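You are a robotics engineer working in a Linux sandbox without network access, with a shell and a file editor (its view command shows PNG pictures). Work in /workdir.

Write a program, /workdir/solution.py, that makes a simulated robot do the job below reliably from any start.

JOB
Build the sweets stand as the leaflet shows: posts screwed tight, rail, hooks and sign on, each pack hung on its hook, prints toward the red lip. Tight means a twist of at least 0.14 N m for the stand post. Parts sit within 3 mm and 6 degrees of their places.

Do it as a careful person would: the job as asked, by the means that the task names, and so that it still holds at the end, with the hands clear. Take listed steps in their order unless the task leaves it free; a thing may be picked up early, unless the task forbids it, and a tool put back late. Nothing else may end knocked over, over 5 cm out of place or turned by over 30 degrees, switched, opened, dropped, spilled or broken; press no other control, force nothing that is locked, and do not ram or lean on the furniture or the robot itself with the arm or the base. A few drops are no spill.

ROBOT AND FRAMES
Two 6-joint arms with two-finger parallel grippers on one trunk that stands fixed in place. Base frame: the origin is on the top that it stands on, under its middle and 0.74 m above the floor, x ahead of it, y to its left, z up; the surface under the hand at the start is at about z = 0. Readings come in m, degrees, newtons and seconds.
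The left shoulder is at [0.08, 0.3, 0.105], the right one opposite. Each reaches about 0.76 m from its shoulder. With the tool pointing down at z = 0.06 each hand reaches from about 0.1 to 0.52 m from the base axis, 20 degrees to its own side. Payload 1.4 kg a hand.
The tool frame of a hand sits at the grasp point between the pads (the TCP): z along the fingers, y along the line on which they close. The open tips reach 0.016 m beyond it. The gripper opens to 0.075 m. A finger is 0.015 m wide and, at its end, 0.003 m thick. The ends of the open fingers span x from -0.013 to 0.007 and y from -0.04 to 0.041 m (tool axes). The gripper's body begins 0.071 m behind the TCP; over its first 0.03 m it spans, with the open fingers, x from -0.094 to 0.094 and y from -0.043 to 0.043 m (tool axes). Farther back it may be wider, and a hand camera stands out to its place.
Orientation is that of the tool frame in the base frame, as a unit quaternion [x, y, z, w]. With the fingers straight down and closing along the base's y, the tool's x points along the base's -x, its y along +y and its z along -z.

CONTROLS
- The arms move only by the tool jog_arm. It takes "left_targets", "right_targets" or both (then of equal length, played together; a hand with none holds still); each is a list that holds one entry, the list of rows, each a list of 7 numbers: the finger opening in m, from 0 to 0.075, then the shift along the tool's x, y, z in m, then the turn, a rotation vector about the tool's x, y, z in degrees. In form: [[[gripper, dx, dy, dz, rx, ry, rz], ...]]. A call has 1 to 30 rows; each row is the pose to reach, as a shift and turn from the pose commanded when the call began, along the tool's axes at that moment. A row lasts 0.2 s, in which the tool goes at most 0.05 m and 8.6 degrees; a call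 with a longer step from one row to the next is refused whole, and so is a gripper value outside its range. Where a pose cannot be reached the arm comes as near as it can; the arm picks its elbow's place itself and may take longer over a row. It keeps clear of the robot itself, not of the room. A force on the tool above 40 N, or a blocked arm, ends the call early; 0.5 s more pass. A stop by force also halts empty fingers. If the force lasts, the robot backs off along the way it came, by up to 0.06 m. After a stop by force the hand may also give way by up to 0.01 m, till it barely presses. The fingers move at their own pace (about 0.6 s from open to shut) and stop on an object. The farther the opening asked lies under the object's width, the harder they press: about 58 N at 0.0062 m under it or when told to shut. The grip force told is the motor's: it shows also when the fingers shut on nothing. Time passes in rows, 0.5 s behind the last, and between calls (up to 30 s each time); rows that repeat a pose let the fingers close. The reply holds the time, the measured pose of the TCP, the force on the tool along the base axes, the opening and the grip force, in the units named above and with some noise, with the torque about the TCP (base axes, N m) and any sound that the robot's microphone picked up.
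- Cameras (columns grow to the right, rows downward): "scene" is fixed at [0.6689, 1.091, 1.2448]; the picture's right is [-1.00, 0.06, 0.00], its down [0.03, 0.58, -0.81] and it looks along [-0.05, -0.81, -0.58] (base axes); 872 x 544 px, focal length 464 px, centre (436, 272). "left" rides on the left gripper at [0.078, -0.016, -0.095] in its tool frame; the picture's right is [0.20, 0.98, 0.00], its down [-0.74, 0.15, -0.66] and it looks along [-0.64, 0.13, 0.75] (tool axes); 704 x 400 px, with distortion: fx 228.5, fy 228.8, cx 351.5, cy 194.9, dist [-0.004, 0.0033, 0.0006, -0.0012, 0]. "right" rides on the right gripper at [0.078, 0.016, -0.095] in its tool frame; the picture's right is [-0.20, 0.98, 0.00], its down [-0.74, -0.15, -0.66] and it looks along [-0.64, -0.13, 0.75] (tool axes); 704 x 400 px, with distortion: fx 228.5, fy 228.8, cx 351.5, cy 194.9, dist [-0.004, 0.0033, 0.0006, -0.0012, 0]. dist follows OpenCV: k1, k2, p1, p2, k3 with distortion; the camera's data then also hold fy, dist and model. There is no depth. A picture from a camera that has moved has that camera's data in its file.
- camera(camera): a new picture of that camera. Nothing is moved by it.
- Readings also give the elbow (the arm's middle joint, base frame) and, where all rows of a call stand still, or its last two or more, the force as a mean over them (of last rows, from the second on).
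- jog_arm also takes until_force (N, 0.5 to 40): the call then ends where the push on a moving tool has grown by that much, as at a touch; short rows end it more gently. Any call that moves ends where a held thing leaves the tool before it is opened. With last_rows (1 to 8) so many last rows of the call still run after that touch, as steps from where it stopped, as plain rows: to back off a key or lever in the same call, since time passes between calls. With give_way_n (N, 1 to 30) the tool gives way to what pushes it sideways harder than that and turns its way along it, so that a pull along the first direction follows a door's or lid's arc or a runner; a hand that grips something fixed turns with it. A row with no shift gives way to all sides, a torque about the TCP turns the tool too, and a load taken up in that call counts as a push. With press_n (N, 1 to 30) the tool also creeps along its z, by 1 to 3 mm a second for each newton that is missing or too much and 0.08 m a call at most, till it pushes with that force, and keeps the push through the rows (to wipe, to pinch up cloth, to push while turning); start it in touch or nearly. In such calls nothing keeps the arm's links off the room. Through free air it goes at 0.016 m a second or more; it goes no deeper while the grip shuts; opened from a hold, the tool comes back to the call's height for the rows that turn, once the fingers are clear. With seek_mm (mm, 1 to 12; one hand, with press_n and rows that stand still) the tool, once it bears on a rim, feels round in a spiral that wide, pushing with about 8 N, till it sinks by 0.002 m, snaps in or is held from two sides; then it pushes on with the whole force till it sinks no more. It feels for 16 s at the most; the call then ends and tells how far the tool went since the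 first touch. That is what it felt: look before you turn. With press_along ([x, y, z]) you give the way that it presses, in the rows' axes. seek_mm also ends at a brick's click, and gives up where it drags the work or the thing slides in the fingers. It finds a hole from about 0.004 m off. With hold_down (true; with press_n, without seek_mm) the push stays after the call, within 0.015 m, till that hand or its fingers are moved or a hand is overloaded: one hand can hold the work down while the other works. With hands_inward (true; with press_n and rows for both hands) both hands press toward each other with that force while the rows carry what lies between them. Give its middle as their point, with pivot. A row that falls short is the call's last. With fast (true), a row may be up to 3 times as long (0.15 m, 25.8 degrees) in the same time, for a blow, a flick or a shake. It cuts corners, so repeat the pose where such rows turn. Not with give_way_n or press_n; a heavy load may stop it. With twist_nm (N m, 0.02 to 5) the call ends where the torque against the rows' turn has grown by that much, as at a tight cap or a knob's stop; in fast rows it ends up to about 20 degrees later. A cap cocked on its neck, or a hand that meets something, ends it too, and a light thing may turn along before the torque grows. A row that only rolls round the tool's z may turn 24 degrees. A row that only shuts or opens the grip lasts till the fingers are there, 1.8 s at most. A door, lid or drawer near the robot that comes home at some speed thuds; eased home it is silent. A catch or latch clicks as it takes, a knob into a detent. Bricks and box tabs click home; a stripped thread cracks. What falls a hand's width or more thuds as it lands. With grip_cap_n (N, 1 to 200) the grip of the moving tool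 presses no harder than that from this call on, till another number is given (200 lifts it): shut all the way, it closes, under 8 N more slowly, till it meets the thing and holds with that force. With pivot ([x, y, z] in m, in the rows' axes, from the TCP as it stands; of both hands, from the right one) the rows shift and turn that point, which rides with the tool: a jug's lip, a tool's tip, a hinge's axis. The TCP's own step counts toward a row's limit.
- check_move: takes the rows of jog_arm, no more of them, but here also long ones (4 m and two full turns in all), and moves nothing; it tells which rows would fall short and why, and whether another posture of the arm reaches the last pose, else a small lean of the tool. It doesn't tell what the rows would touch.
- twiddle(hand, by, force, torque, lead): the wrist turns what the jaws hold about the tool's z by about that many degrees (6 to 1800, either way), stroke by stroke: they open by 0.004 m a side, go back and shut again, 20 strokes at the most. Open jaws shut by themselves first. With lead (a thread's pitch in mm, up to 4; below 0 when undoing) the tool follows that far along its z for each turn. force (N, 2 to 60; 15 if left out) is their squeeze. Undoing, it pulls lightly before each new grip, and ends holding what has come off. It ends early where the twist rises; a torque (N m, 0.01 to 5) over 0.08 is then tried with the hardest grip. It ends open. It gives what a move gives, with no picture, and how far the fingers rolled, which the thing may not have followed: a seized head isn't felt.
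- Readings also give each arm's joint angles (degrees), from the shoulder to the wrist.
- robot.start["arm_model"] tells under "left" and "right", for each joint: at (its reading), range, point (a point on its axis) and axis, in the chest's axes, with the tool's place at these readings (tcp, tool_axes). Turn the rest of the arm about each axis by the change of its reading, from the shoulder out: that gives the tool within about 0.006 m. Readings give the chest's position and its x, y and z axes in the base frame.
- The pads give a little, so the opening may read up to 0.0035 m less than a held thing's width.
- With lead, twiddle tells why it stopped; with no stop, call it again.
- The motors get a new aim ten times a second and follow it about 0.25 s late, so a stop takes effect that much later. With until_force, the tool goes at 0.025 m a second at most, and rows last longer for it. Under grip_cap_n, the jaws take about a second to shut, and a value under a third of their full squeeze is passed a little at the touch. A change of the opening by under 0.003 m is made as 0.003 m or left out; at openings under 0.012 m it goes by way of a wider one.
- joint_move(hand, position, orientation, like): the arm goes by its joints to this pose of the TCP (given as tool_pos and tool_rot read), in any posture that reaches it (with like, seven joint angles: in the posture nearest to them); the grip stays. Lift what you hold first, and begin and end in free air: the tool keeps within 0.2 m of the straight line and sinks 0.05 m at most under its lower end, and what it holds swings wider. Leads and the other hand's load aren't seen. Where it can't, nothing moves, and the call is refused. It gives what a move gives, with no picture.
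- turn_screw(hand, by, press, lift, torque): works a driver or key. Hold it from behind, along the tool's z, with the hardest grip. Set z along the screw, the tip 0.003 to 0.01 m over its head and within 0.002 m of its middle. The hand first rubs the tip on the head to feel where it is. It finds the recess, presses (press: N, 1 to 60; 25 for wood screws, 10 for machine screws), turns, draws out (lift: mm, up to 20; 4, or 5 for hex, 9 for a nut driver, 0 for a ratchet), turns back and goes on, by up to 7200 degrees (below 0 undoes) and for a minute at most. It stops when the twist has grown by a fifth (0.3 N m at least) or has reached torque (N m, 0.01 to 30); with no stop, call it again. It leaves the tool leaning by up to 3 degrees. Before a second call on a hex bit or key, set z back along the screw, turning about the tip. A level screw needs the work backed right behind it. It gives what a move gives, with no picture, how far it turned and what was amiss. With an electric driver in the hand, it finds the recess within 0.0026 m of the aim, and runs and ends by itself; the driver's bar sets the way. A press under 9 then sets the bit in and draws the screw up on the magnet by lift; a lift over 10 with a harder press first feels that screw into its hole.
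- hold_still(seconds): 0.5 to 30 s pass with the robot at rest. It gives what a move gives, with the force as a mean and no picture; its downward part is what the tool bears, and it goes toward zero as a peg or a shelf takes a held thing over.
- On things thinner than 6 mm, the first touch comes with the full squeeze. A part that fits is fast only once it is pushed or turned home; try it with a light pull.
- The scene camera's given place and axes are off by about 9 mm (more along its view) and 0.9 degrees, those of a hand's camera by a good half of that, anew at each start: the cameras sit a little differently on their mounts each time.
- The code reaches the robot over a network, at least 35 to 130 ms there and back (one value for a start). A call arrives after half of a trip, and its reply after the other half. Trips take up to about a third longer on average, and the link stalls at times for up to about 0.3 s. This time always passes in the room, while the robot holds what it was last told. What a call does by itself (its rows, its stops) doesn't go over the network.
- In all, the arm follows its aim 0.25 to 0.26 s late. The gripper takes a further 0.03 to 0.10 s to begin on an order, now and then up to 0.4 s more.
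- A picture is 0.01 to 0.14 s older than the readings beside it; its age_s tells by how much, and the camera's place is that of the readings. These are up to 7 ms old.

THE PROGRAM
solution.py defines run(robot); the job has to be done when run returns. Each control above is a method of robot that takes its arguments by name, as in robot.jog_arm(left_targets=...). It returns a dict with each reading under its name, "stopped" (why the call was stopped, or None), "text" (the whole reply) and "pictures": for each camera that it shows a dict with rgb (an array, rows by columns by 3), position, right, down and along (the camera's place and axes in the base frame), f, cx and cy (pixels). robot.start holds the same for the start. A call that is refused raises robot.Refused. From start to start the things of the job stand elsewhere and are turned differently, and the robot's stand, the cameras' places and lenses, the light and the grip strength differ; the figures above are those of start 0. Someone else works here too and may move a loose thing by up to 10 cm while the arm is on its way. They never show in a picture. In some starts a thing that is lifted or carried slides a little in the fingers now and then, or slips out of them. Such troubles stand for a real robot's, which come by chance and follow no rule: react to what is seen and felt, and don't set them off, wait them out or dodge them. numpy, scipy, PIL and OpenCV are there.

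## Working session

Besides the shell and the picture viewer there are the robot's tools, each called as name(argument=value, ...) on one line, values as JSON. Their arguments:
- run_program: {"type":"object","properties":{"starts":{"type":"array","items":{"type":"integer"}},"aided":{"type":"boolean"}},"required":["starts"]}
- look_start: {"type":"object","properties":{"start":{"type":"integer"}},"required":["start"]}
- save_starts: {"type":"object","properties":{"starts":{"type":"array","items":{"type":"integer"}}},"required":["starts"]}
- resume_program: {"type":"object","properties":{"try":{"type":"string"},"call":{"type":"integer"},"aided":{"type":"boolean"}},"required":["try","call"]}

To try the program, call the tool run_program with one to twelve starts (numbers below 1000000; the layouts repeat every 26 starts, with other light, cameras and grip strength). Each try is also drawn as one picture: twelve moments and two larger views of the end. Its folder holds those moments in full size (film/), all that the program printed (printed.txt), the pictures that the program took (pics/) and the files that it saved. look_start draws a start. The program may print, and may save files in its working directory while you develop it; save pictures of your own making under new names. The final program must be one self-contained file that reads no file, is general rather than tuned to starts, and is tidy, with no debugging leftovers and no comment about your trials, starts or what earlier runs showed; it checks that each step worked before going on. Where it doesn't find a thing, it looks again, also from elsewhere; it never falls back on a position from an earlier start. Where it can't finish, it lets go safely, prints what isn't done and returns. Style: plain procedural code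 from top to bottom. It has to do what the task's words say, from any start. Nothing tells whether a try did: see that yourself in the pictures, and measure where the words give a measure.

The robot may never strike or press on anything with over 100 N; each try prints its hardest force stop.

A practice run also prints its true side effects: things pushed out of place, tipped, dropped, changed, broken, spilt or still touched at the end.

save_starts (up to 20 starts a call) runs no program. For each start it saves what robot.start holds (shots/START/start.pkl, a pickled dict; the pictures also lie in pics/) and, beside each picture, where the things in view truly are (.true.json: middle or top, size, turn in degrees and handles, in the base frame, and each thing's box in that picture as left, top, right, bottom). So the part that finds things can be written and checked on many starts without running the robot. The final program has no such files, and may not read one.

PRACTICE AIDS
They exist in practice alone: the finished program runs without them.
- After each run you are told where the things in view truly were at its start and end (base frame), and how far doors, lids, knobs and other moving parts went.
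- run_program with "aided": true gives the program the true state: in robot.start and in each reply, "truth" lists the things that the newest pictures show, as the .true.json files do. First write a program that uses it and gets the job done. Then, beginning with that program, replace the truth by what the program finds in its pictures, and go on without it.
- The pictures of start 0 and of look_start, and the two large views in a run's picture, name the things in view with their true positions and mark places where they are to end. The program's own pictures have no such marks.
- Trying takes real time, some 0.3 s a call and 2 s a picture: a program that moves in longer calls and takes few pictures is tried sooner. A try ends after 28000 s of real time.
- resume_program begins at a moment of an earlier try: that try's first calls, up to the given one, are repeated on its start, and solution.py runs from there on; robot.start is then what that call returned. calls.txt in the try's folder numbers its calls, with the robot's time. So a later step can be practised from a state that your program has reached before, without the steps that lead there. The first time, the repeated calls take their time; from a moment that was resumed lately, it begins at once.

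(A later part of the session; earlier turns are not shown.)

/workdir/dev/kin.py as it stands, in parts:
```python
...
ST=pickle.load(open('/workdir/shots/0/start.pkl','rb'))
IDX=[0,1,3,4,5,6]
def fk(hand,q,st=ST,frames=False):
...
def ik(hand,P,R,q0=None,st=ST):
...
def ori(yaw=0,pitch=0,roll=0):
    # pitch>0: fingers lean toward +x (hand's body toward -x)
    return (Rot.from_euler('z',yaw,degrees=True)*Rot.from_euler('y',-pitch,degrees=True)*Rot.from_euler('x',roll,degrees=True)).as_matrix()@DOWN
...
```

View /workdir/v/a.png

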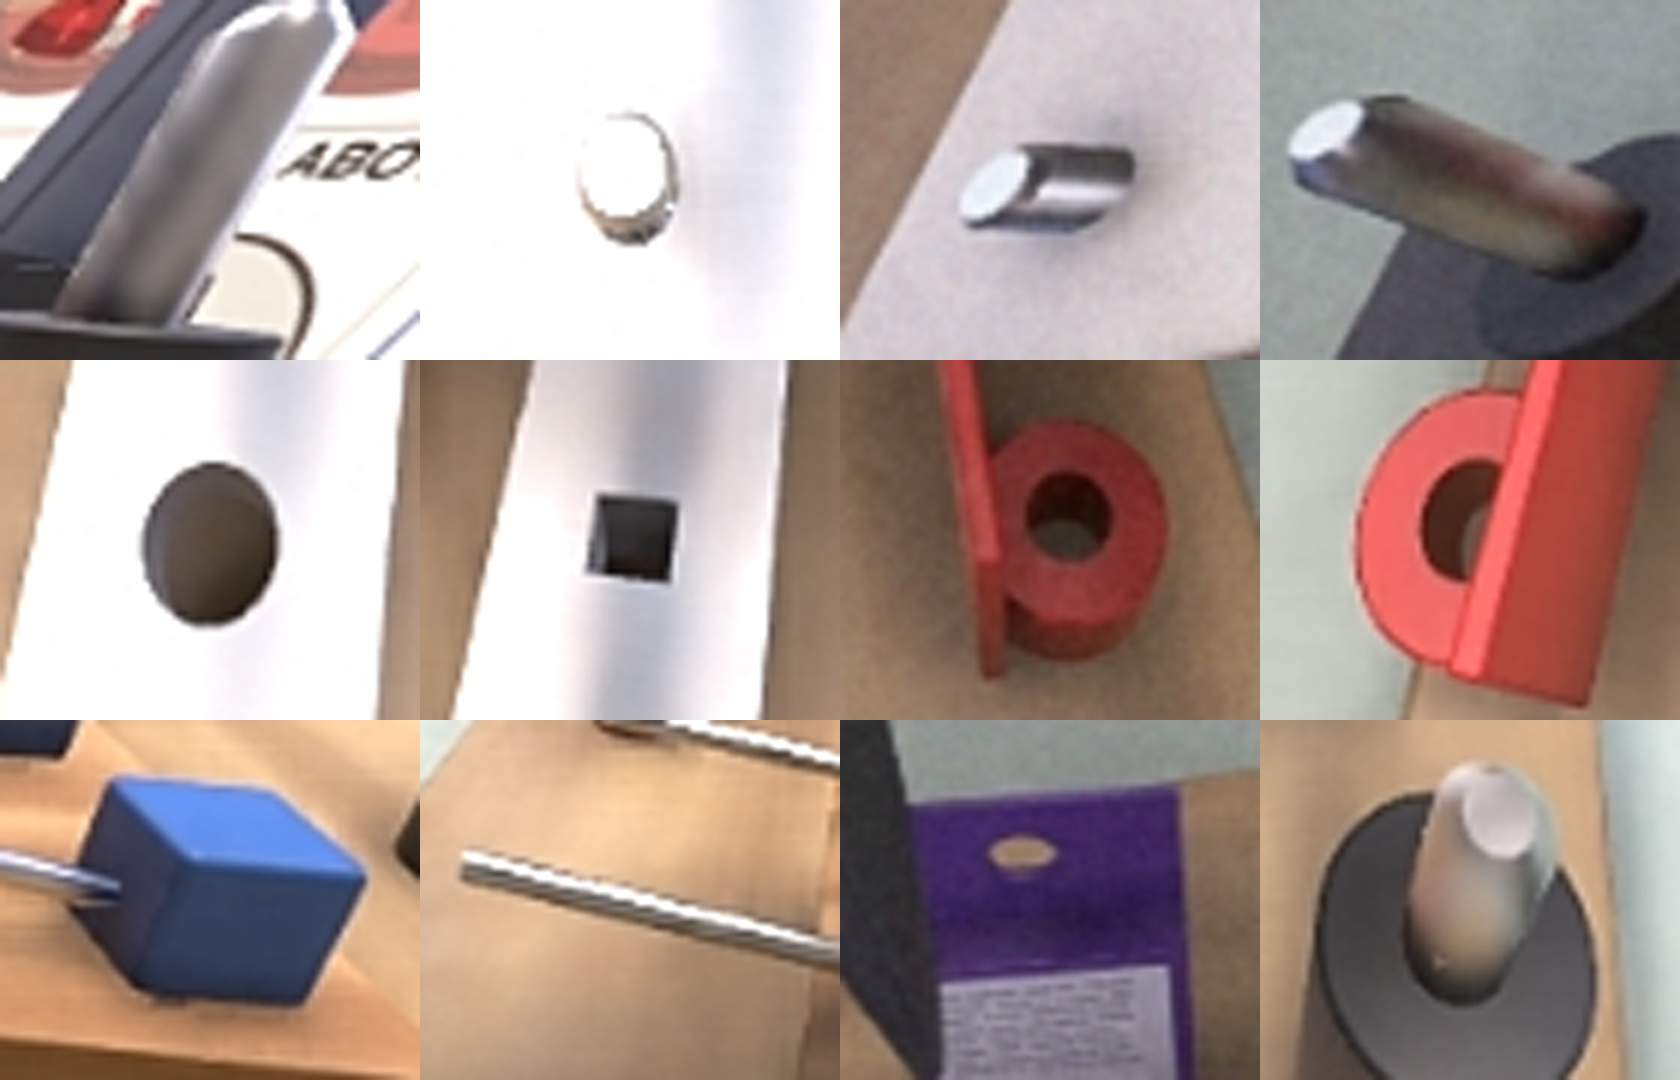

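```bash
cd /workdir/dev; cat > vis0.py <<'EOF'
import numpy as np, cv2, pickle
from scipy.spatial.transform import Rotation as Rot
from scipy.ndimage import map_coordinates
def T(R=np.eye(3),t=(0,0,0)):
    M=np.eye(4);M[:3,:3]=R;M[:3,3]=t;return M
def pose(x,y,z,yaw=0): return T(Rot.from_euler('z',yaw,degrees=True).as_matrix(),(x,y,z))
def twist(v): return T(Rot.from_rotvec(v[3:]).as_matrix(),v[:3])
def inv(M): return T(M[:3,:3].T,-M[:3,:3].T@M[:3,3])
def app(M,P): return P@M[:3,:3].T+M[:3,3]
def campose(p):
    R=np.c_[p['right'],p['down'],p['along']];u,_,v=np.linalg.svd(R)
    return T(u@v,p['position'])
def project(p,Pc):
    z=np.maximum(Pc[...,2],1e-3);x=Pc[...,0]/z;y=Pc[...,1]/z
    k1,k2,p1,p2,k3=p.get('dist',np.zeros(5))
    r2=np.minimum(x*x+y*y,6);g=1+r2*(k1+r2*(k2+r2*k3))
    return np.stack([p['f']*(x*g+2*p1*x*y+p2*(r2+2*x*x))+p['cx'],p.get('fy',p['f'])*(y*g+p1*(r2+2*y*y)+2*p2*x*y)+p['cy']],-1)
def box(lo,hi,n=(4,4,4)): return dict(k='box',lo=np.array(lo,float),hi=np.array(hi,float),n=n)
def cyl(a,b,r,n=8,rb=None): return dict(k='cyl',a=np.array(a,float),b=np.array(b,float),r=r,n=n,rb=r if rb is None else rb)
def loop(pts,nrm): return dict(k='loop',p=np.array(pts,float),nrm=np.array(nrm,float))
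def circ(c,r,nrm,n=16):
    nrm=np.array(nrm,float);u=np.cross(nrm,[0,1,0]);u/=np.linalg.norm(u);w=np.cross(nrm,u);a=np.arange(n)*2*np.pi/n
    return dict(k='loop',p=c+r*(np.outer(np.cos(a),u)+np.outer(np.sin(a),w)),t=np.outer(-np.sin(a),u)+np.outer(np.cos(a),w),nrm=nrm)
def sq(c,hx,hy):
    P=[];Tt=[]
    for s in (-.4,0,.4):
        P+=[(hx,s*hy,0),(-hx,s*hy,0),(s*hx,hy,0),(s*hx,-hy,0)];Tt+=[(0,1,0),(0,1,0),(1,0,0),(1,0,0)]
    return dict(k='loop',p=np.array(P)+c,t=np.array(Tt,float),nrm=np.array([0,0,1.]))
def outline(sol,eye):
    P=[];Tn=[];F=[]
    for s in sol:
        if s['k']=='box':
            for ax in range(3):
                a,b=(ax+1)%3,(ax+2)%3;n=s['n'][ax];t=(np.arange(n)+1)/(n+1)
                for sa in (0,1):
                    for sb in (0,1):
                        p=np.zeros((n,3));p[:,ax]=s['lo'][ax]+t*(s['hi'][ax]-s['lo'][ax]);p[:,a]=(s['lo'],s['hi'])[sa][a];p[:,b]=(s['lo'],s['hi'])[sb][b]
                        fa=(eye[a]-p[0,a])*(2*sa-1)>0;fb=(eye[b]-p[0,b])*(2*sb-1)>0
                        P.append(p);Tn.append(np.tile(np.eye(3)[ax],(n,1)));F.append(np.full(n,int(fa)+int(fb)))
        elif s['k']=='cyl':
            d=s['b']-s['a'];L=np.linalg.norm(d);d=d/L;e=eye-s['a'];h=e@d;e=e-h*d;D=np.linalg.norm(e);u=e/D;w=np.cross(d,u)
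            c=min(s['r']/D,1);sn=np.sqrt(1-c*c);t=(np.arange(s['n'])+1)/(s['n']+1)
            for sg in (-1,1):
                P.append(s['a']+np.outer(t*L,d)+np.outer(s['r']+(s['rb']-s['r'])*t,c*u+sg*sn*w));Tn.append(np.tile(d,(len(t),1)));F.append(np.full(len(t),1 if D>s['r'] else 0))
            a=np.arange(16)*np.pi/8+.1;rad=np.outer(np.cos(a),u)+np.outer(np.sin(a),w)
            for end,cap,r in ((s['a'],h<0,s['r']),(s['b'],h>L,s['rb'])):
                P.append(end+r*rad);Tn.append(np.cross(d,rad));F.append((np.cos(a)>c).astype(int)+int(cap))
        else:
            P.append(s['p']);Tn.append(s['t']);F.append(np.where((eye-s['p'])@s['nrm']>0,3,0))
    return np.vstack(P),np.vstack(Tn),np.concatenate(F)
def blocked(sol,eye,P,eps=3e-4):
    D=P-eye;L=np.linalg.norm(D,axis=1);D=D/L[:,None];out=np.zeros(len(P),bool)
    with np.errstate(all='ignore'):
      for s in sol:
        if s['k']=='box':
            t1=(s['lo']+eps-eye)/D;t2=(s['hi']-eps-eye)/D
            lo=np.minimum(t1,t2).max(1);hi=np.maximum(t1,t2).min(1)
        elif s['k']=='cyl':
            d=s['b']-s['a'];H=np.linalg.norm(d);d=d/H;e=eye-s['a'];h=e@d;e=e-h*d;dz=D@d;Dp=D-np.outer(dz,d)
            A=(Dp*Dp).sum(1);B=Dp@e;C=e@e-(min(s['r'],s['rb'])-eps)**2;q=np.sqrt(B*B-A*C)
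            t1=(eps-h)/dz;t2=(H-eps-h)/dz
            lo=np.maximum((-B-q)/A,np.minimum(t1,t2));hi=np.minimum((-B+q)/A,np.maximum(t1,t2))
        else: continue
        out|=(lo<hi)&(lo<L)&(hi>0)
    return out
DIM=dict(fx0=-.0495,fx1=.0455,lipx=.0495,fy=.185,fz=.008,lipz=.02,sx=-.03,sy=.165,sr=.004,sz=.02,
 ry=.18,rx=.015,rz=.016,hy=.165,hr=.006,q1=.04,q2=.12,qh=.004,
 gx0=-.013,gx1=-.009,gy=.178,gz=.058,ox=0.,oy=.165,orr=.013,oz=.018,oh=.0055,
 pr=.013,pz=.095,nr=.005,nz=.124,nt=.003,
 hx=.009,hyy=.009,hz=.018,rodr=.002,rz0=.007,rz1=.013,rodx=.063,
 kx=.01,ky=.025,kz=.068,tx=.0015,tz=.095,th=.084,thr=.005,by=.38,bx=.15)
def models(d):
    M={}
    M['board']=[box((-d['bx'],-d['by'],-.008),(d['bx'],d['by'],0),(20,50,0+1))]
    M['foot']=[box((d['fx0'],-d['fy'],0),(d['fx1'],d['fy'],d['fz']),(12,40,1)),box((d['fx1'],-d['fy'],0),(d['lipx'],d['fy'],d['lipz']),(1,40,4))]+[cyl((d['sx'],s*d['sy'],d['fz']),(d['sx'],s*d['sy'],d['sz']),d['sr'],4) for s in (-1,1)]
    z=d['rz']
    M['rail']=[box((-d['rx'],-d['ry'],0),(d['rx'],d['ry'],z),(6,40,3))]+[circ(np.array([0,s*d['hy'],z]),d['hr'],(0,0,1)) for s in (-1,1)]+[sq(np.array([0,s*q,z]),d['qh'],d['qh']) for s in (-1,1) for q in (d['q1'],d['q2'])]
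    M['sign']=[box((d['gx0'],-d['gy'],0),(d['gx1'],d['gy'],d['gz']),(1,40,10))]+[cyl((d['ox'],s*d['oy'],0),(d['ox'],s*d['oy'],d['oz']),d['orr'],3) for s in (-1,1)]+[circ(np.array([d['ox'],s*d['oy'],d['oz']]),d['oh'],(0,0,1)) for s in (-1,1)]
    M['post']=[cyl((0,0,0),(0,0,d['pz']),d['pr'],16),cyl((0,0,d['pz']),(0,0,d['nz']),d['nr'],8),cyl((0,0,d['nz']),(0,0,.128),d['nr'],1,d['nt'])]
    M['hook']=[box((-d['hx'],-d['hyy'],0),(d['hx'],d['hyy'],d['hz'])),cyl((d['hx'],0,d['rz0']),(d['rodx'],0,d['rz1']),d['rodr'],12)]
    M['pack']=[box((-d['kx'],-d['ky'],0),(d['kx'],d['ky'],d['kz']),(4,8,10)),box((-d['tx'],-d['ky'],d['kz']),(d['tx'],d['ky'],d['tz']),(1,8,5))]+[circ(np.array([s*d['tx'],0,d['th']]),d['thr'],(s,0,0)) for s in (-1,1)]
    return M
def layout():
    L=[['board',pose(.285,-.034,.008)],['foot',pose(.225,-.034,.008)],['rail',pose(.325,-.034,.008,-1)],['sign',pose(.4,-.034,.008,1)],['post',pose(.17,.211,.008)],['post',pose(.17,-.279,.008)]]
    L+=[['hook',pose(x-.027,y,.026)] for x in (.362,.277) for y in (.211,.266)]
    L+=[['pack',pose(x,y,.008,a)] for x,y,a in ((.27,-.279,4),(.27,-.369,2),(.355,-.279,-5),(.355,-.369,-3))]
    return L
GM={'left':[(0,399),(0,399),(185,399),(185,330),(145,265),(286,139),(296,139),(282,232),(262,312),(365,310),(372,288),(412,290),(412,178),(422,162),(432,164),(522,280),(552,320),(500,360),(500,399)],
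    'right':[(230,399),(230,350),(186,325),(205,270),(284,173),(294,173),(304,200),(304,285),(345,295),(440,305),(404,152),(414,152),(520,255),(516,285),(495,360),(470,399)]}
def gmask(h):
    m=np.zeros((400,704),np.uint8);cv2.fillPoly(m,[np.array(GM[h],np.int32)],1);return cv2.dilate(m,np.ones((9,9),np.uint8))>0
def samples(pic,C,L,M,mask=None):
    out=[]
    for k,(n,X) in enumerate(L):
        P,Tn,F=outline(M[n],app(inv(X),C[:3,3]))
        W=app(X,P);ok=F>0
        Pc=app(inv(C),W);uv=project(pic,Pc);h,w=pic['rgb'].shape[:2]
        ok&=(Pc[:,2]>.02)&(uv[:,0]>3)&(uv[:,0]<w-4)&(uv[:,1]>3)&(uv[:,1]<h-4)
        if mask is not None: ok[ok]&=~mask[uv[ok,1].astype(int),uv[ok,0].astype(int)]
        for n2,X2 in L:
            if ok.any(): ok[ok]&=~blocked(M[n2],app(inv(X2),C[:3,3]),app(inv(X2),W[ok]))
        t=project(pic,app(inv(C),app(X,P+Tn*1e-4)))-uv;t/=np.linalg.norm(t,axis=1)[:,None]+1e-12
        out.append((np.nonzero(ok)[0],uv[ok],np.c_[-t[ok,1],t[ok,0]],F[ok]))
    return out
def draw(pic,S,s=1):
    im=cv2.resize(pic['rgb'][:,:,::-1],None,fx=s,fy=s,interpolation=cv2.INTER_CUBIC)
    for idx,uv,n,F in S:
        for p,f in zip(uv,F): cv2.circle(im,tuple(np.round(((p+.5)*s-.5)*16).astype(int)),16,(0,255,0) if f!=2 else (255,0,255),-1,cv2.LINE_AA,4)
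    return im
EOF
cat > ba.py <<'EOF'
from vis0 import *
from scipy.optimize import least_squares
V=pickle.load(open('../runs/007_start0/views.pkl','rb'))
pics=[c['pictures'][h] for h,r,c in V];hands=[h for h,r,c in V]
def search(pic,uv,n,L):
    if 'f32' not in pic: pic['f32']=cv2.GaussianBlur(pic['rgb'].astype(np.float32),(0,0),.6)
    s=np.arange(-L-1,L+1.01,.25);t=np.c_[n[:,1],-n[:,0]]
    pr=0
    for o in (-1,0,1):
        q=(uv[:,None]+s[None,:,None]*n[:,None]+o*t[:,None]).astype(np.float32)
        pr=pr+cv2.remap(pic['f32'],q[...,0],q[...,1],cv2.INTER_CUBIC,borderMode=cv2.BORDER_REPLICATE)/3
    g=np.linalg.norm(pr[:,4:]-pr[:,:-4],axis=2);s=s[2:-2]
    pk=(g[:,1:-1]>=g[:,:-2])&(g[:,1:-1]>g[:,2:])&(g[:,1:-1]>8)
    sc=np.where(pk,np.minimum(g[:,1:-1],40)*np.exp(-.5*(s[1:-1]/(L*.5))**2),0)
    j=sc.argmax(1)+1;i=np.arange(len(j));a,b,c=g[i,j-1],g[i,j],g[i,j+1]
    return s[j]+.25*.5*(a-c)/np.minimum(a-2*b+c,-1e-6),sc.max(1)>0
if __name__=='__main__':
    M=models(DIM);L=layout()
    ims=[draw(pics[i],samples(pics[i],campose(pics[i]),L,M,gmask(hands[i])))[::-1,::-1] for i in (0,4,10,13)]
    cv2.imwrite('../v/a.png',np.vstack([np.hstack(ims[:2]),np.hstack(ims[2:])]))
EOF
python3 ba.py
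```

```text
(no output)
```

View /workdir/v/a.png

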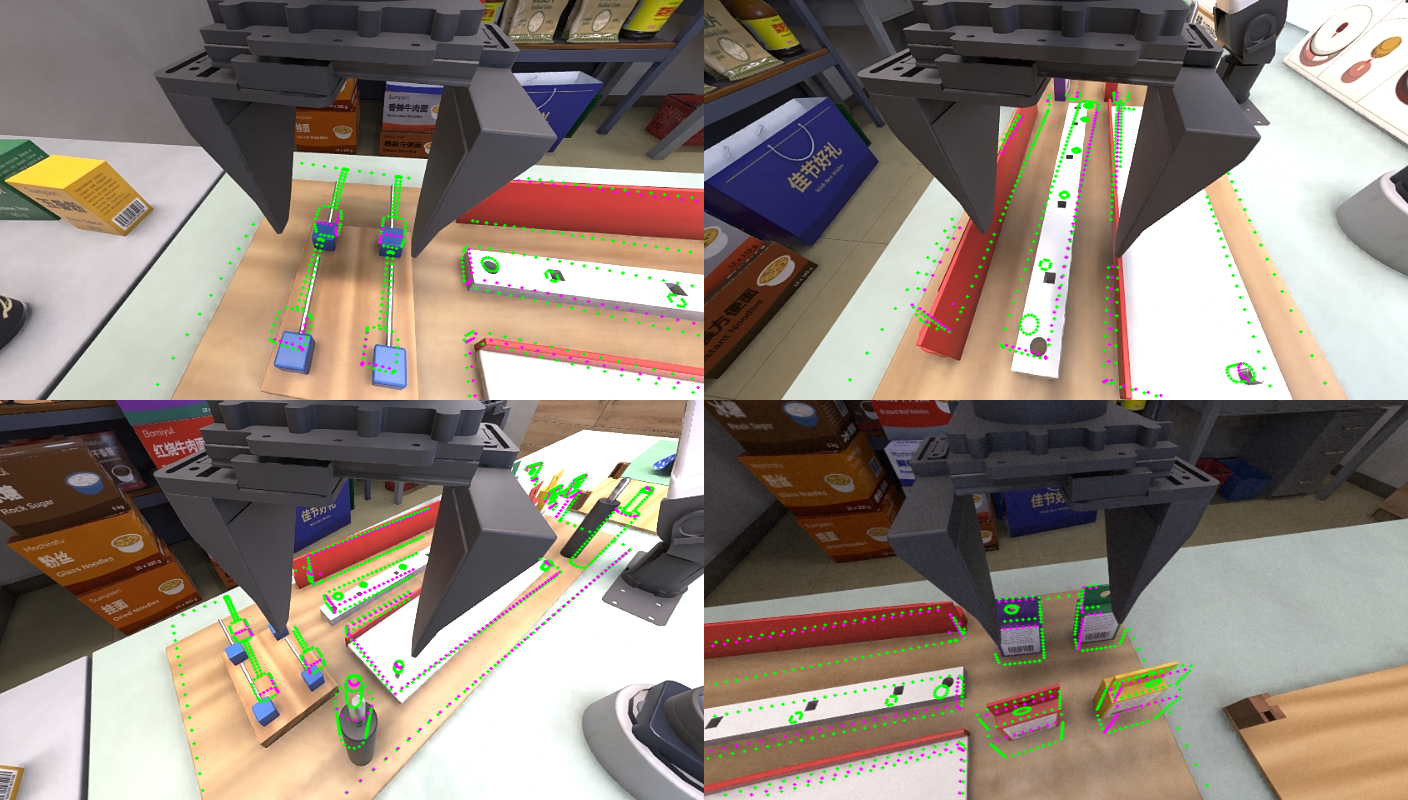

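```bash
cd /workdir/dev; cat > ba1.py <<'EOF'
from ba import *
import sys
M=models(DIM)
def lay(i):
    L=layout();s=[t for t in V[i][2]['truth'] if t['name']=='header sign']
    if s: L[3][1]=pose(s[0]['centre'][0],s[0]['centre'][1],.008,s[0]['yaw']-90)
    return L
def fitcam(i,C,L,Ls):
    pic=pics[i];mask=gmask(hands[i]);C0=campose(pic)
    for Lp in Ls:
        S=samples(pic,C,L,M,mask)
        W=np.vstack([app(X,outline(M[n],app(inv(X),C[:3,3]))[0][s[0]]) for (n,X),s in zip(L,S)])
        uv=np.vstack([s[1] for s in S]);n=np.vstack([s[2] for s in S])
        d,ok=search(pic,uv,n,Lp);tg=uv+d[:,None]*n
        for it in range(4):
            f=lambda v:((project(pic,app(inv(C@twist(v)),W[ok]))-tg[ok])*n[ok]).sum(1)
            r=f(np.zeros(6));J=np.stack([(f(e*1e-5)-r)/1e-5 for e in np.eye(6)],1)
            w=1/(1+(r/(Lp*.25))**2)
            C=C@twist(-np.linalg.solve(J.T@(J*w[:,None])+np.eye(6)*1e3,J.T@(w*r)))
    return C,(np.abs(d[ok])<1).sum()/len(d)
rng=np.random.default_rng(0);CS=[]
for i in range(len(pics)):
    L=lay(i);C0=campose(pics[i]);best=(None,-1)
    for k in range(14):
        C=C0@twist(rng.normal(size=6)*np.r_[[.005]*3,[.03]*3]*(k>0))
        if k==1 and i and hands[i]==hands[i-1]: C=C0@inv(campose(pics[i-1]))@CS[-1]
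        b=fitcam(i,C,L,(24,18,12,8,5,3))
        if b[1]>best[1]: best=b
    CS.append(best[0]);E=best[0]@inv(C0)
    print(i,round(best[1],2),((best[0]-C0)[:3,3]*1000).round(1),np.degrees(Rot.from_matrix(E[:3,:3]).as_rotvec()).round(2),flush=True)
pickle.dump(CS,open('cs.pkl','wb'))
ims=[draw(pics[i],samples(pics[i],CS[i],lay(i),M,gmask(hands[i])))[::-1,::-1] for i in (0,4,10,13,2,15)]
cv2.imwrite('../v/a.png',np.vstack([np.hstack(ims[:2]),np.hstack(ims[2:4]),np.hstack(ims[4:])]))
EOF
time python3 ba1.py
```

```text
0 0.86 [3.3 1.7 1.2] [ 2.13 -1.9  -4.18]
1 0.78 [  5.4 -10.1   9.6] [ 1.93 -1.23 -4.11]
2 0.75 [ 5.8 -5.6 10.2] [ 2.24 -2.33 -4.08]
3 0.82 [  6.1 -10.    8.9] [ 1.87 -1.17 -4.15]
4 0.78 [  3.7 -12.8   6. ] [ 1.32 -2.41 -4.35]
5 0.81 [  3.7 -12.1   5.7] [ 1.48 -2.69 -4.1 ]
6 0.74 [  2.2 -12.2   4.1] [ 1.13 -2.29 -4.06]
7 0.78 [  5.5 -11.8   3.8] [ 0.93 -2.02 -4.32]
8 0.74 [  3.7 -12.8   3.7] [ 0.92 -2.79 -3.94]
9 0.87 [  2.3 -12.9   3.4] [ 0.62 -2.82 -4.36]
10 0.86 [ 5.7 -5.1  1.6] [ 1.26 -2.73 -4.28]
11 0.85 [ 3.7 -9.7  6. ] [ 1.18 -3.37 -3.74]
12 0.84 [ 3.7 -0.3  6.3] [ 3.17 -0.74 -3.82]
13 0.84 [-0.7  4.3 17.1] [-0.64  3.11 -0.15]
14 0.79 [ 2.6 -8.6 13.8] [-1.3   3.26 -0.4 ]
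15 0.76 [10.6 -9.6  8.8] [-2.08  3.26 -0.31]
16 0.78 [ 3.3 -6.8 13.1] [-1.03  3.4  -0.1 ]
17 0.68 [  6.1 -10.3  13.8] [-2.15  3.06 -0.02]
18 0.64 [ 11.2 -11.8  10. ] [-3.64  1.77 -0.11]
real	0m49.144s
user	0m50.760s
sys	0m0.508s
```

View /workdir/v/a.png

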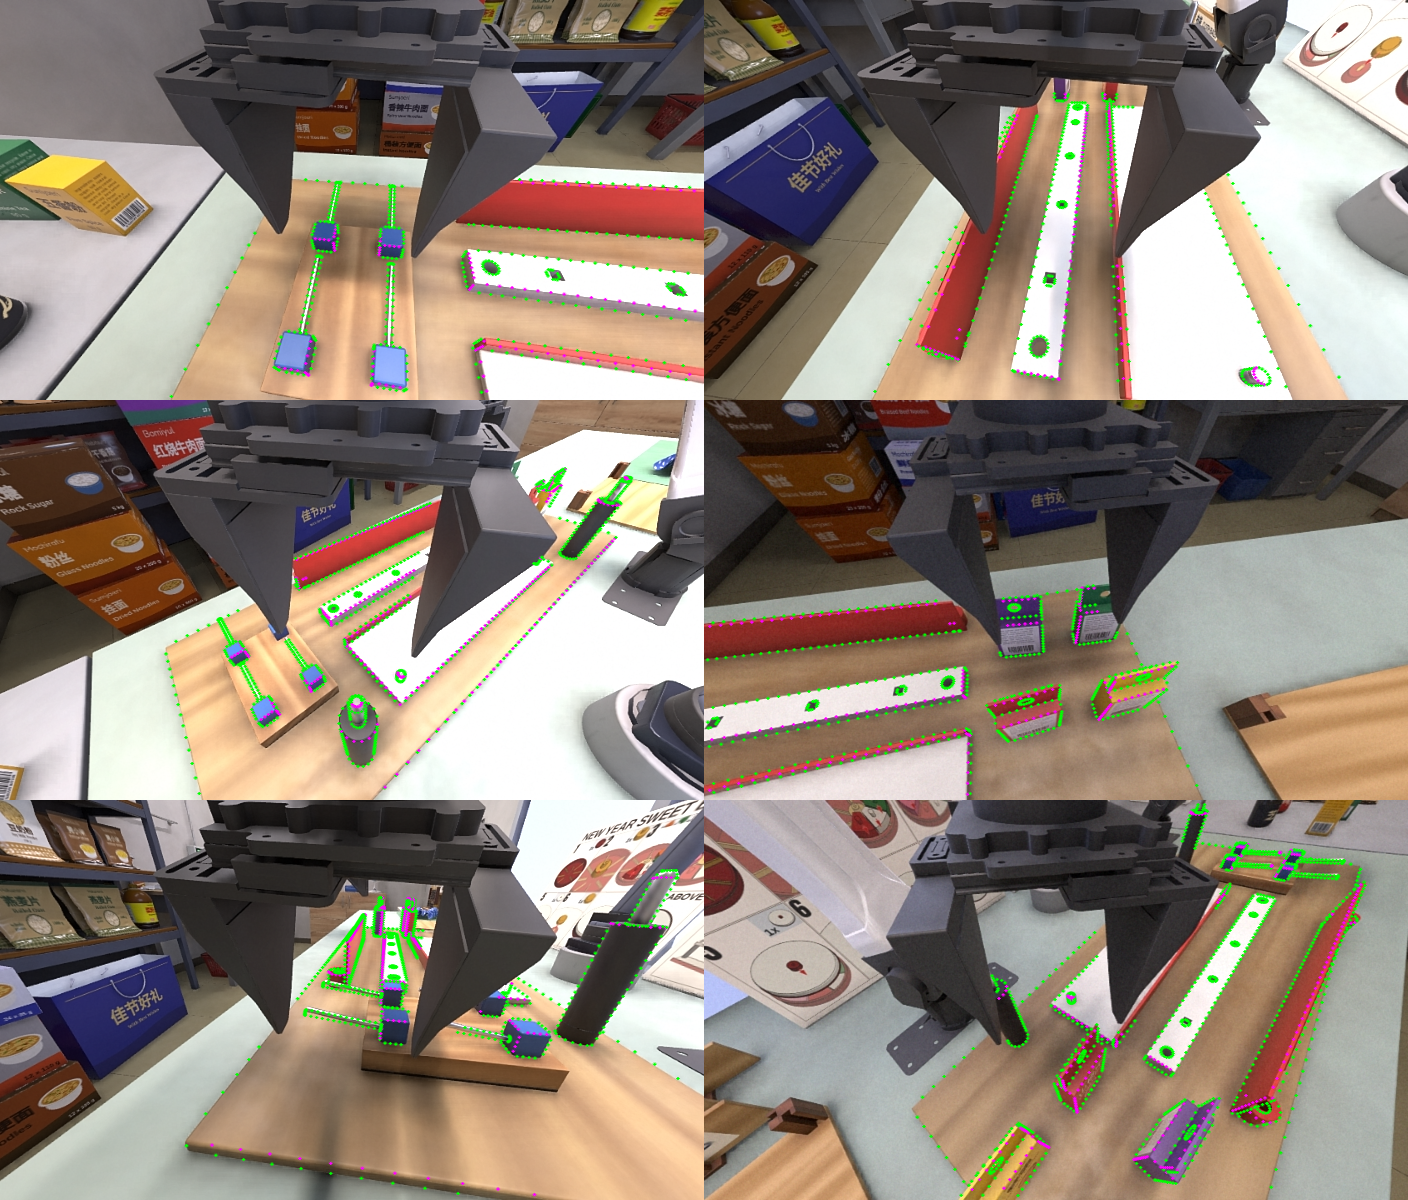

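```bash
cd /workdir/dev; cat > ba2.py <<'EOF'
from ba import *
CS=pickle.load(open('cs.pkl','rb'))
dim=dict(DIM);dim.update(pz=.096,sx=-.0285)
keys=[k for k in dim if k not in('by','bx')]
L0=layout()
signs=[tuple([t for t in V[i][2]['truth'] if t['name']=='header sign'][0]['centre'][:2])+([t for t in V[i][2]['truth'] if t['name']=='header sign'][0]['yaw'],) for i in range(len(V))]
us=sorted(set(signs));print(us)
XS=[X for n,X in L0]+[pose(s[0],s[1],.008,s[2]-90) for s in us]
def ids(i): 
    a=list(range(len(L0)));a[3]=len(L0)+us.index(signs[i]);return a
nd=len(keys);npose=len(XS);N=nd+3*npose+6*len(pics)
for Lp in (6,5,4,3,3,2,2,2):
    M=models(dim);Md=[models({**dim,k:dim[k]+1e-5}) for k in keys]
    H=np.zeros((N,N));g=np.zeros(N);rs=[]
    for i,pic in enumerate(pics):
        C=CS[i];L=[(L0[k][0],XS[j]) for k,j in enumerate(ids(i))]
        S=samples(pic,C,L,M,gmask(hands[i]))
        for (n,X),s,j in zip(L,S,ids(i)):
            if len(s[0])<3: continue
            d,ok=search(pic,s[1],s[2],Lp)
            if not ok.any(): continue
            idx=s[0][ok];nn=s[2][ok];tg=s[1][ok]+d[ok,None]*nn;eye=app(inv(X),C[:3,3])
            P=outline(M[n],eye)[0][idx]
            f=lambda P,X=X,C=C:((project(pic,app(inv(C)@X,P))-tg)*nn).sum(1)
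            r=f(P);J=np.zeros((len(r),N))
            for a,m in enumerate(Md): J[:,a]=(f(outline(m[n],eye)[0][idx])-r)/1e-5
            for a,e in enumerate((0,1,5)): J[:,nd+3*j+a]=(f(P,X@twist(np.eye(6)[e]*1e-5))-r)/1e-5
            for a in range(6): J[:,nd+3*npose+6*i+a]=(f(P,X,C@twist(np.eye(6)[a]*1e-5))-r)/1e-5
            w=1/(1+(r/(Lp*.25))**2)*(.3 if n=='board' else 1)*np.where(s[3][ok]==2,.5,1)
            H+=J.T@(J*w[:,None]);g+=J.T@(w*r);rs.append(r)
    pr=np.ones(N)*1e4;pr[nd:nd+3]=1e14
    for k in ('ry','fy','gy','ox','fx0','ky'): pr[keys.index(k)]=1e14 if k in('ox','fx0','ry') else 1e4
    dx=-np.linalg.solve(H+np.diag(pr),g)
    for a,k in enumerate(keys): dim[k]+=dx[a]
    for j in range(npose): v=dx[nd+3*j:][:3];XS[j]=XS[j]@twist(np.r_[v[:2],0,0,0,v[2]])
    for i in range(len(pics)): CS[i]=CS[i]@twist(dx[nd+3*npose+6*i:][:6])
    print(Lp,np.median(np.abs(np.concatenate(rs))),flush=True)
print({k:round(float(v)*1000,2) for k,v in dim.items()})
for X in XS: print((X[:3,3]*1000).round(1),round(np.degrees(np.arctan2(X[1,0],X[0,0])),2),end='; ')
pickle.dump((dim,XS,CS),open('ba2.pkl','wb'))
M=models(dim)
def crop(i,u,v,w=70,h=60,s=6): 
    L=[(L0[k][0],XS[j]) for k,j in enumerate(ids(i))]
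    im=draw(pics[i],samples(pics[i],CS[i],L,M,gmask(hands[i])),s)[::-1,::-1]
    u=int(np.clip(u,w//2,704-w//2));v=int(np.clip(v,h//2,400-h//2))
    return im[(v-h//2)*s:(v+h//2)*s,(u-w//2)*s:(u+w//2)*s]
rows=[[crop(2,655,100),crop(8,348,360),crop(17,78,368),crop(14,100,283)],[crop(5,340,357),crop(5,353,270),crop(17,370,305),crop(6,300,360)],[crop(2,525,240),crop(2,335,215),crop(13,315,215),crop(18,160,325)]]
cv2.imwrite('../v/a.png',np.vstack([np.hstack(r) for r in rows]))
EOF
time python3 ba2.py
```

```text
[(0.4, -0.034, 91.0), (0.416, -0.035, 87.0)]
6 0.4619496874463146
5 0.2942920605194417
4 0.27376119417771344
3 0.25967040098529504
3 0.2502838714829202
2 0.23913463250762929
2 0.22965532354460608
2 0.2247166000279414
{'fx0': -49.5, 'fx1': 45.54, 'lipx': 49.14, 'fy': 184.77, 'fz': 8.98, 'lipz': 21.09, 'sx': -26.88, 'sy': 164.91, 'sr': 3.76, 'sz': 20.63, 'ry': 180.0, 'rx': 15.1, 'rz': 15.54, 'hy': 165.05, 'hr': 5.65, 'q1': 39.03, 'q2': 117.05, 'qh': 4.35, 'gx0': -13.36, 'gx1': -10.11, 'gy': 177.95, 'gz': 57.71, 'ox': 0.0, 'oy': 165.27, 'orr': 12.19, 'oz': 21.61, 'oh': 5.23, 'pr': 12.83, 'pz': 95.71, 'nr': 4.94, 'nz': 124.22, 'nt': 2.87, 'hx': 8.68, 'hyy': 8.68, 'hz': 17.26, 'rodr': 0.93, 'rz0': 6.8, 'rz1': 15.14, 'rodx': 61.56, 'kx': 9.87, 'ky': 24.85, 'kz': 65.78, 'tx': 1.05, 'tz': 94.77, 'th': 83.82, 'thr': 4.15, 'by': 380.0, 'bx': 150.0}
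[285. -34.   8.] 0.0; [224.3 -34.    8. ] 0.05; [324.9 -34.    8. ] -0.97; [400. -34.   8.] 1.0; [169.5 211.4   8. ] -0.0; [ 169.4 -279.4    8. ] 0.0; [334.8 211.3  26. ] 1.03; [335.  266.5  26. ] -0.35; [249.7 211.3  26. ] -0.42; [249.6 266.5  26. ] -0.17; [ 270.  -279.2    8. ] 4.16; [ 270.  -369.5    8. ] 1.97; [ 355.1 -279.3    8. ] -5.1; [ 355.2 -369.2    8. ] -3.01; [400.2 -33.9   8. ] 0.99; [416.6 -35.2   8. ] -3.42; 
real	0m21.973s
user	0m42.699s
sys	0m0.435s
```

View /workdir/v/a.png

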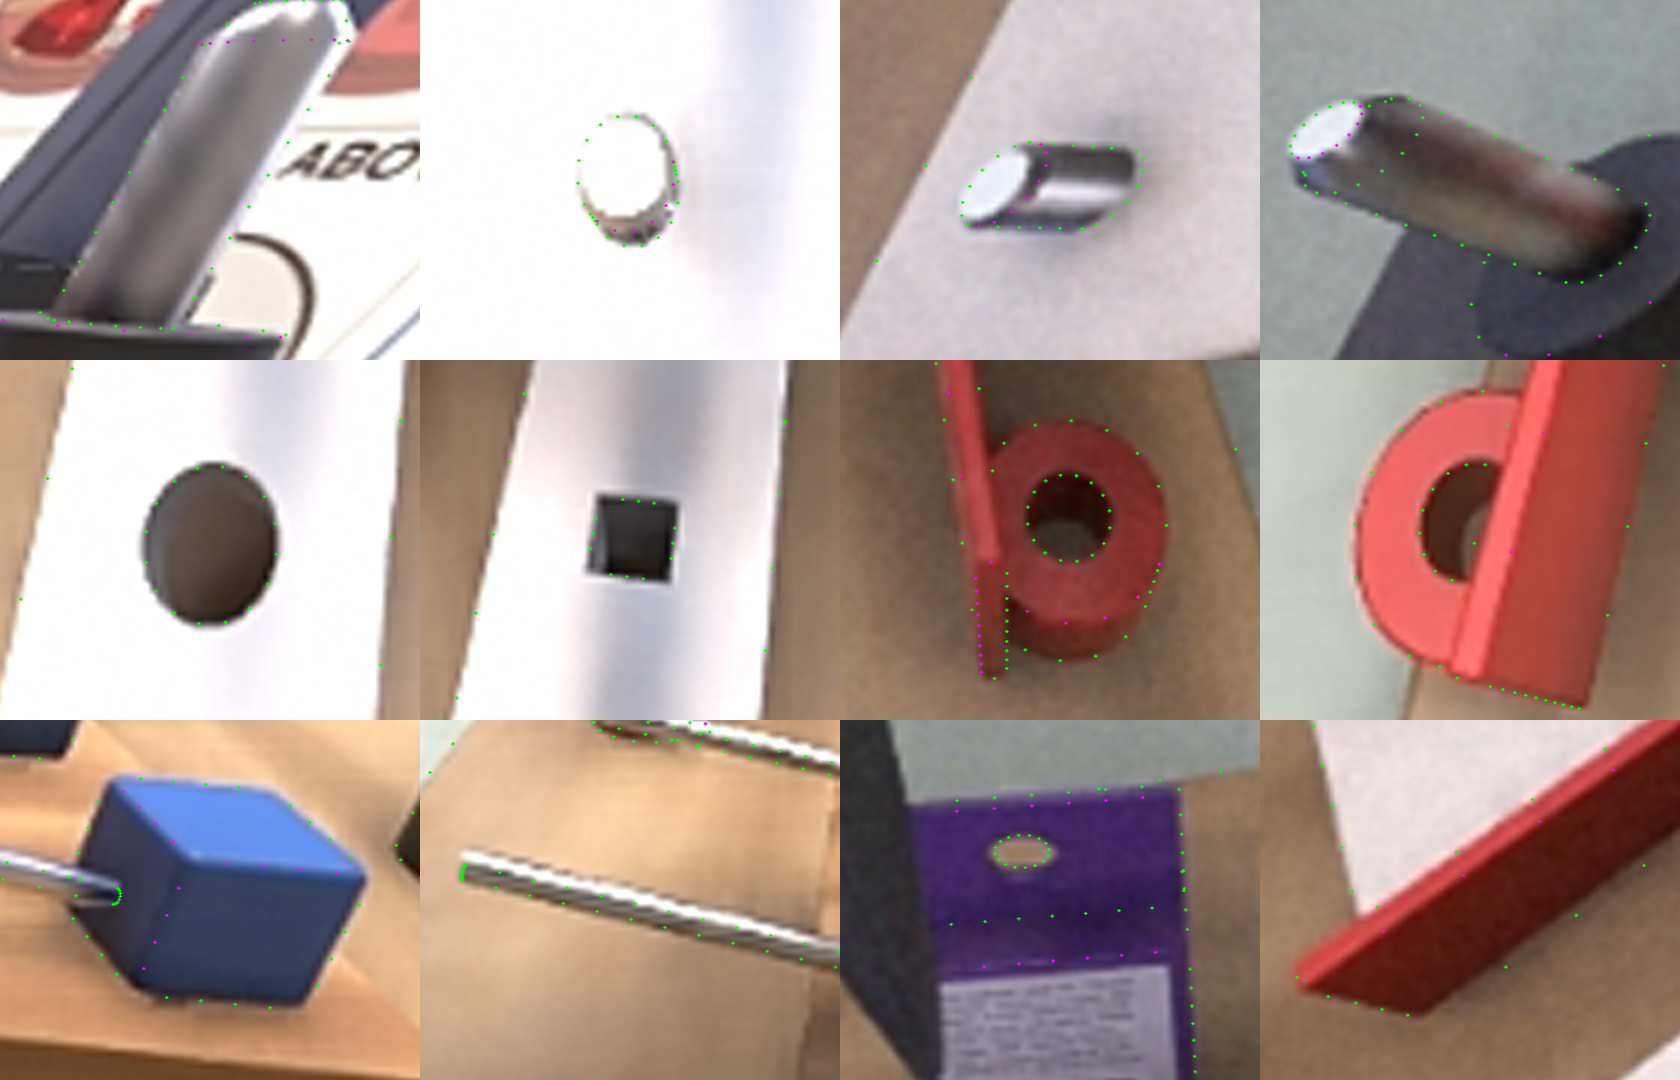

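```bash
cd /workdir/dev
cat > cal0.py <<'EOF'
from ba import *
from kin import fk,ST,IDX,ik,ori
np.set_printoptions(precision=2,suppress=True,linewidth=200)
dim,XS,CS=pickle.load(open('ba2.pkl','rb'))
def axes(hand,q):
    m=ST['arm_model'][hand];R=np.eye(3);t=np.zeros(3);A=[];Pp=[]
    for i in IDX:
        p=np.array(m['point'][i]);a=np.array(m['axis'][i]);a/=np.linalg.norm(a)
        Pp.append(R@p+t+[0,0,.105]);A.append(R@a)
        Ri=Rot.from_rotvec(a*np.radians(q[i]-m['at'][i])).as_matrix();t=t+R@(p-Ri@p);R=R@Ri
    return np.array(A),np.array(Pp)
for hand in ('left','right'):
  I=[i for i in range(len(V)) if hands[i]==hand]
  for i in I[:3]:
    r=V[i][1];print(hand,(fk(hand,r[hand+'_joint angles'])[0]-r[hand+'_tool_pos'])*1000)
  for mode in (0,1,2):
    def res(x):
        out=[]
        for i in I:
            r=V[i][1];A,Pp=axes(hand,r[hand+'_joint angles']);E=np.eye(4)
            tcp=np.array(r[hand+'_tool_pos']);com=[(Pp[1]+Pp[2])/2,(Pp[2]+Pp[3])/2,Pp[5]];ms=[1,1,1.2];
            tau=np.array([sum(A[j]@np.cross(c-Pp[j],[0,0,-9.8*m]) for c,m,k in zip(com,ms,(1,2,5)) if k>=j) for j in range(6)])
            dq=x[:6]+(x[12:18]*tau*(mode>0))
            for a,p,d in zip(A,Pp,dq):
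                R=Rot.from_rotvec(a*d).as_matrix();E=E@T(R,p-R@p)
            C=twist(x[18:24]*(mode>1))@E@campose(pics[i])@twist(x[6:12]);D=inv(CS[i])@C
            out.append(np.r_[D[:3,3]*1000,Rot.from_matrix(D[:3,:3]).as_rotvec()*200])
        return np.r_[np.ravel(out),x[:6]/.04*.4,x[6:9]/.004*.4,x[9:12]/.008*.4,x[12:18]/.005*.4,x[18:21]/.002*.4,x[21:]/.005*.4]
    s=least_squares(res,np.zeros(24));R=s.fun[:6*len(I)].reshape(-1,6)
    print(mode,'dq',np.degrees(s.x[:6]),'cam',s.x[6:9]*1000,np.degrees(s.x[9:12]),'k',np.degrees(s.x[12:18]),'base',s.x[18:21]*1000,np.degrees(s.x[21:]),'\n   rms mm',R[:,:3].std(0),'deg',np.degrees(R[:,3:].std(0)/200))
for name,hand,P,yaw,ps in [('hook far','left',(0.198,-0.151,0.165),0,(20,30,40,50)),('hook 3','left',(0.198,-0.073,0.165),0,(0,10,20,30)),('hook near','left',(0.198,0.083,0.165),0,(0,20,30,40)),('hook pick','left',(0.25,0.266,0.035),0,(20,30,40,50)),('pack far','right',(0.27,0.083,0.15),90,(10,20,30)),('pack near','right',(0.27,-0.151,0.15),90,(10,20,30)),('pack pick','right',(0.27,-0.369,0.1),90,(10,20,30)),('sign pick','left',(0.39,-0.034,0.055),-90,(0,10,20,30)),('sign put','left',(0.187,-0.034,0.21),-90,(0,10,20,30)),('sign up','left',(0.39,-0.034,0.21),-90,(10,20,30))]:
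  for p in ps:
    q,e,a=ik(hand,np.array(P),ori(yaw,p));print(name,p,q[IDX].round(0),round(e,1),round(a,1))
EOF
python3 cal0.py
```

```text
left [-0.34  0.05  0.05]
left [-0.06  0.25 -0.1 ]
left [-0.27  0.34  0.06]
0 dq [ 1.44 -0.31  0.44 -1.1   2.38 -2.55] cam [-3.72  8.16  0.74] [-0.01 -0.05  0.32] k [0. 0. 0. 0. 0. 0.] base [0. 0. 0.] [0. 0. 0.] 
   rms mm [1.58 1.35 2.28] deg [0.34 0.2  0.22]
1 dq [ 1.4  -0.94  0.38 -1.28  2.4  -2.59] cam [-3.77  8.87  0.54] [ 0.02 -0.05  0.29] k [-0.    0.1   0.07  0.82 -0.07  0.  ] base [0. 0. 0.] [0. 0. 0.] 
   rms mm [1.45 1.42 2.19] deg [0.32 0.17 0.19]
2 dq [ 0.64  0.36  0.02 -0.79  2.19 -3.46] cam [-2.44  6.47  1.12] [-0.2  -0.28  0.03] k [ 0.    0.05 -0.03  0.43  0.28 -0.  ] base [-1.66 -4.2  -1.95] [ 0.05 -1.01  0.08] 
   rms mm [0.51 0.71 0.41] deg [0.11 0.12 0.12]
right [ 0.04  0.15 -0.03]
right [-0.15 -0.14 -0.08]
right [ 0.02 -0.13  0.2 ]
0 dq [-0.74  2.87 -1.16  1.68  0.89 -0.44] cam [  2.61   5.12 -18.71] [-0.31  0.39  0.16] k [0. 0. 0. 0. 0. 0.] base [0. 0. 0.] [0. 0. 0.] 
   rms mm [2.04 3.45 2.73] deg [0.2  0.15 0.12]
1 dq [-0.83  4.58 -1.82  4.01  0.71 -0.49] cam [  3.46  -1.33 -10.86] [-0.07  0.38  0.12] k [ 0.   -0.26 -0.51 -0.03  0.26  0.  ] base [0. 0. 0.] [0. 0. 0.] 
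   rms mm [2.04 2.44 1.75] deg [0.3  0.45 0.3 ]
2 dq [-0.53  0.3  -0.45  4.66  0.87  0.71] cam [ 0.51 -3.72 -7.32] [-0.5   0.2   0.17] k [ 0.    0.02 -0.13 -0.03  0.08 -0.  ] base [10.62 -2.07  0.43] [ 0.1  -0.4   1.08] 
   rms mm [0.42 0.36 0.41] deg [0.12 0.1  0.08]
hook far 20 [ 75.  42.  39.  88. 109.  72.] 12.2 5.3
hook far 30 [ 78.  42.  39.  88. 119.  75.] 8.0 3.6
hook far 40 [ 82.  43.  40.  88. 130.  78.] 4.3 2.0
hook far 50 [ 85.  43.  41.  88. 140.  81.] 1.4 0.7
hook 3 0 [64. 30. 58. 88. 90. 64.] 8.0 3.4
hook 3 10 [68. 29. 57. 88. 99. 67.] 2.8 1.2
hook 3 20 [ 72.  28.  60.  86. 109.  71.] 0.0 0.0
hook 3 30 [ 76.  24.  66.  82. 119.  74.] 0.0 0.0
hook near 0 [50.  3. 92. 85. 90. 50.] 0.0 0.0
hook near 20 [ 61.  -7. 101.  76. 107.  59.] 0.0 0.0
hook near 30 [ 67. -11. 106.  72. 117.  64.] 0.0 0.0
hook near 40 [ 73. -13. 110.  70. 128.  69.] 0.0 0.0
hook pick 20 [ 11. -25. 144.  41.  94.  10.] 0.0 0.0
hook pick 30 [ 13. -36. 152.  35.  97.  11.] 0.0 0.0
hook pick 40 [ 16. -47. 159.  29. 100.  13.] 0.0 0.0
hook pick 50 [ 20. -61. 167.  26. 106.  13.] 0.0 0.0
pack far 10 [ 62.  42.  40.  88.  85. -27.] 2.4 0.9
pack far 20 [ 60.  31.  59.  73.  80. -28.] 0.0 0.0
pack far 30 [ 58.  21.  76.  57.  75. -28.] 0.0 0.0
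pack near 10 [ 38.  -3. 101.  76.  82. -52.] 0.0 0.0
pack near 20 [ 32.  -8. 105.  71.  73. -56.] 0.0 0.0
pack near 30 [ 26. -12. 110.  67.  63. -60.] 0.0 0.0
pack pick 10 [ -15.  -11.  119.   75.   80. -105.] 0.0 0.0
pack pick 20 [ -22.   -8.  116.   79.   71. -113.] 0.0 0.0
pack pick 30 [ -27.   -3.  114.   83.   64. -118.] 4.6 2.1
sign pick 0 [ 49.  60.  31.  88.  90. -41.] 3.1 1.2
sign pick 10 [ 47.  49.  50.  74.  83. -43.] 0.0 0.0
sign pick 20 [ 44.  40.  66.  60.  76. -44.] 0.0 0.0
sign pick 30 [ 41.  33.  79.  47.  68. -45.] 0.0 0.0
sign put 0 [ 72.  22.  62.  88.  90. -19.] 20.5 8.0
sign put 10 [ 70.  21.  59.  88.  87. -20.] 4.9 2.0
sign put 20 [ 68.  14.  69.  79.  83. -21.] 0.0 0.0
sign put 30 [ 66.   4.  83.  65.  78. -21.] 0.0 0.0
sign up 10 [ 47.  40.  34.  88.  84. -42.] 26.2 10.4
sign up 20 [ 44.  41.  31.  88.  76. -43.] 14.5 5.7
sign up 30 [ 41.  42.  28.  88.  68. -44.] 2.8 1.1
```

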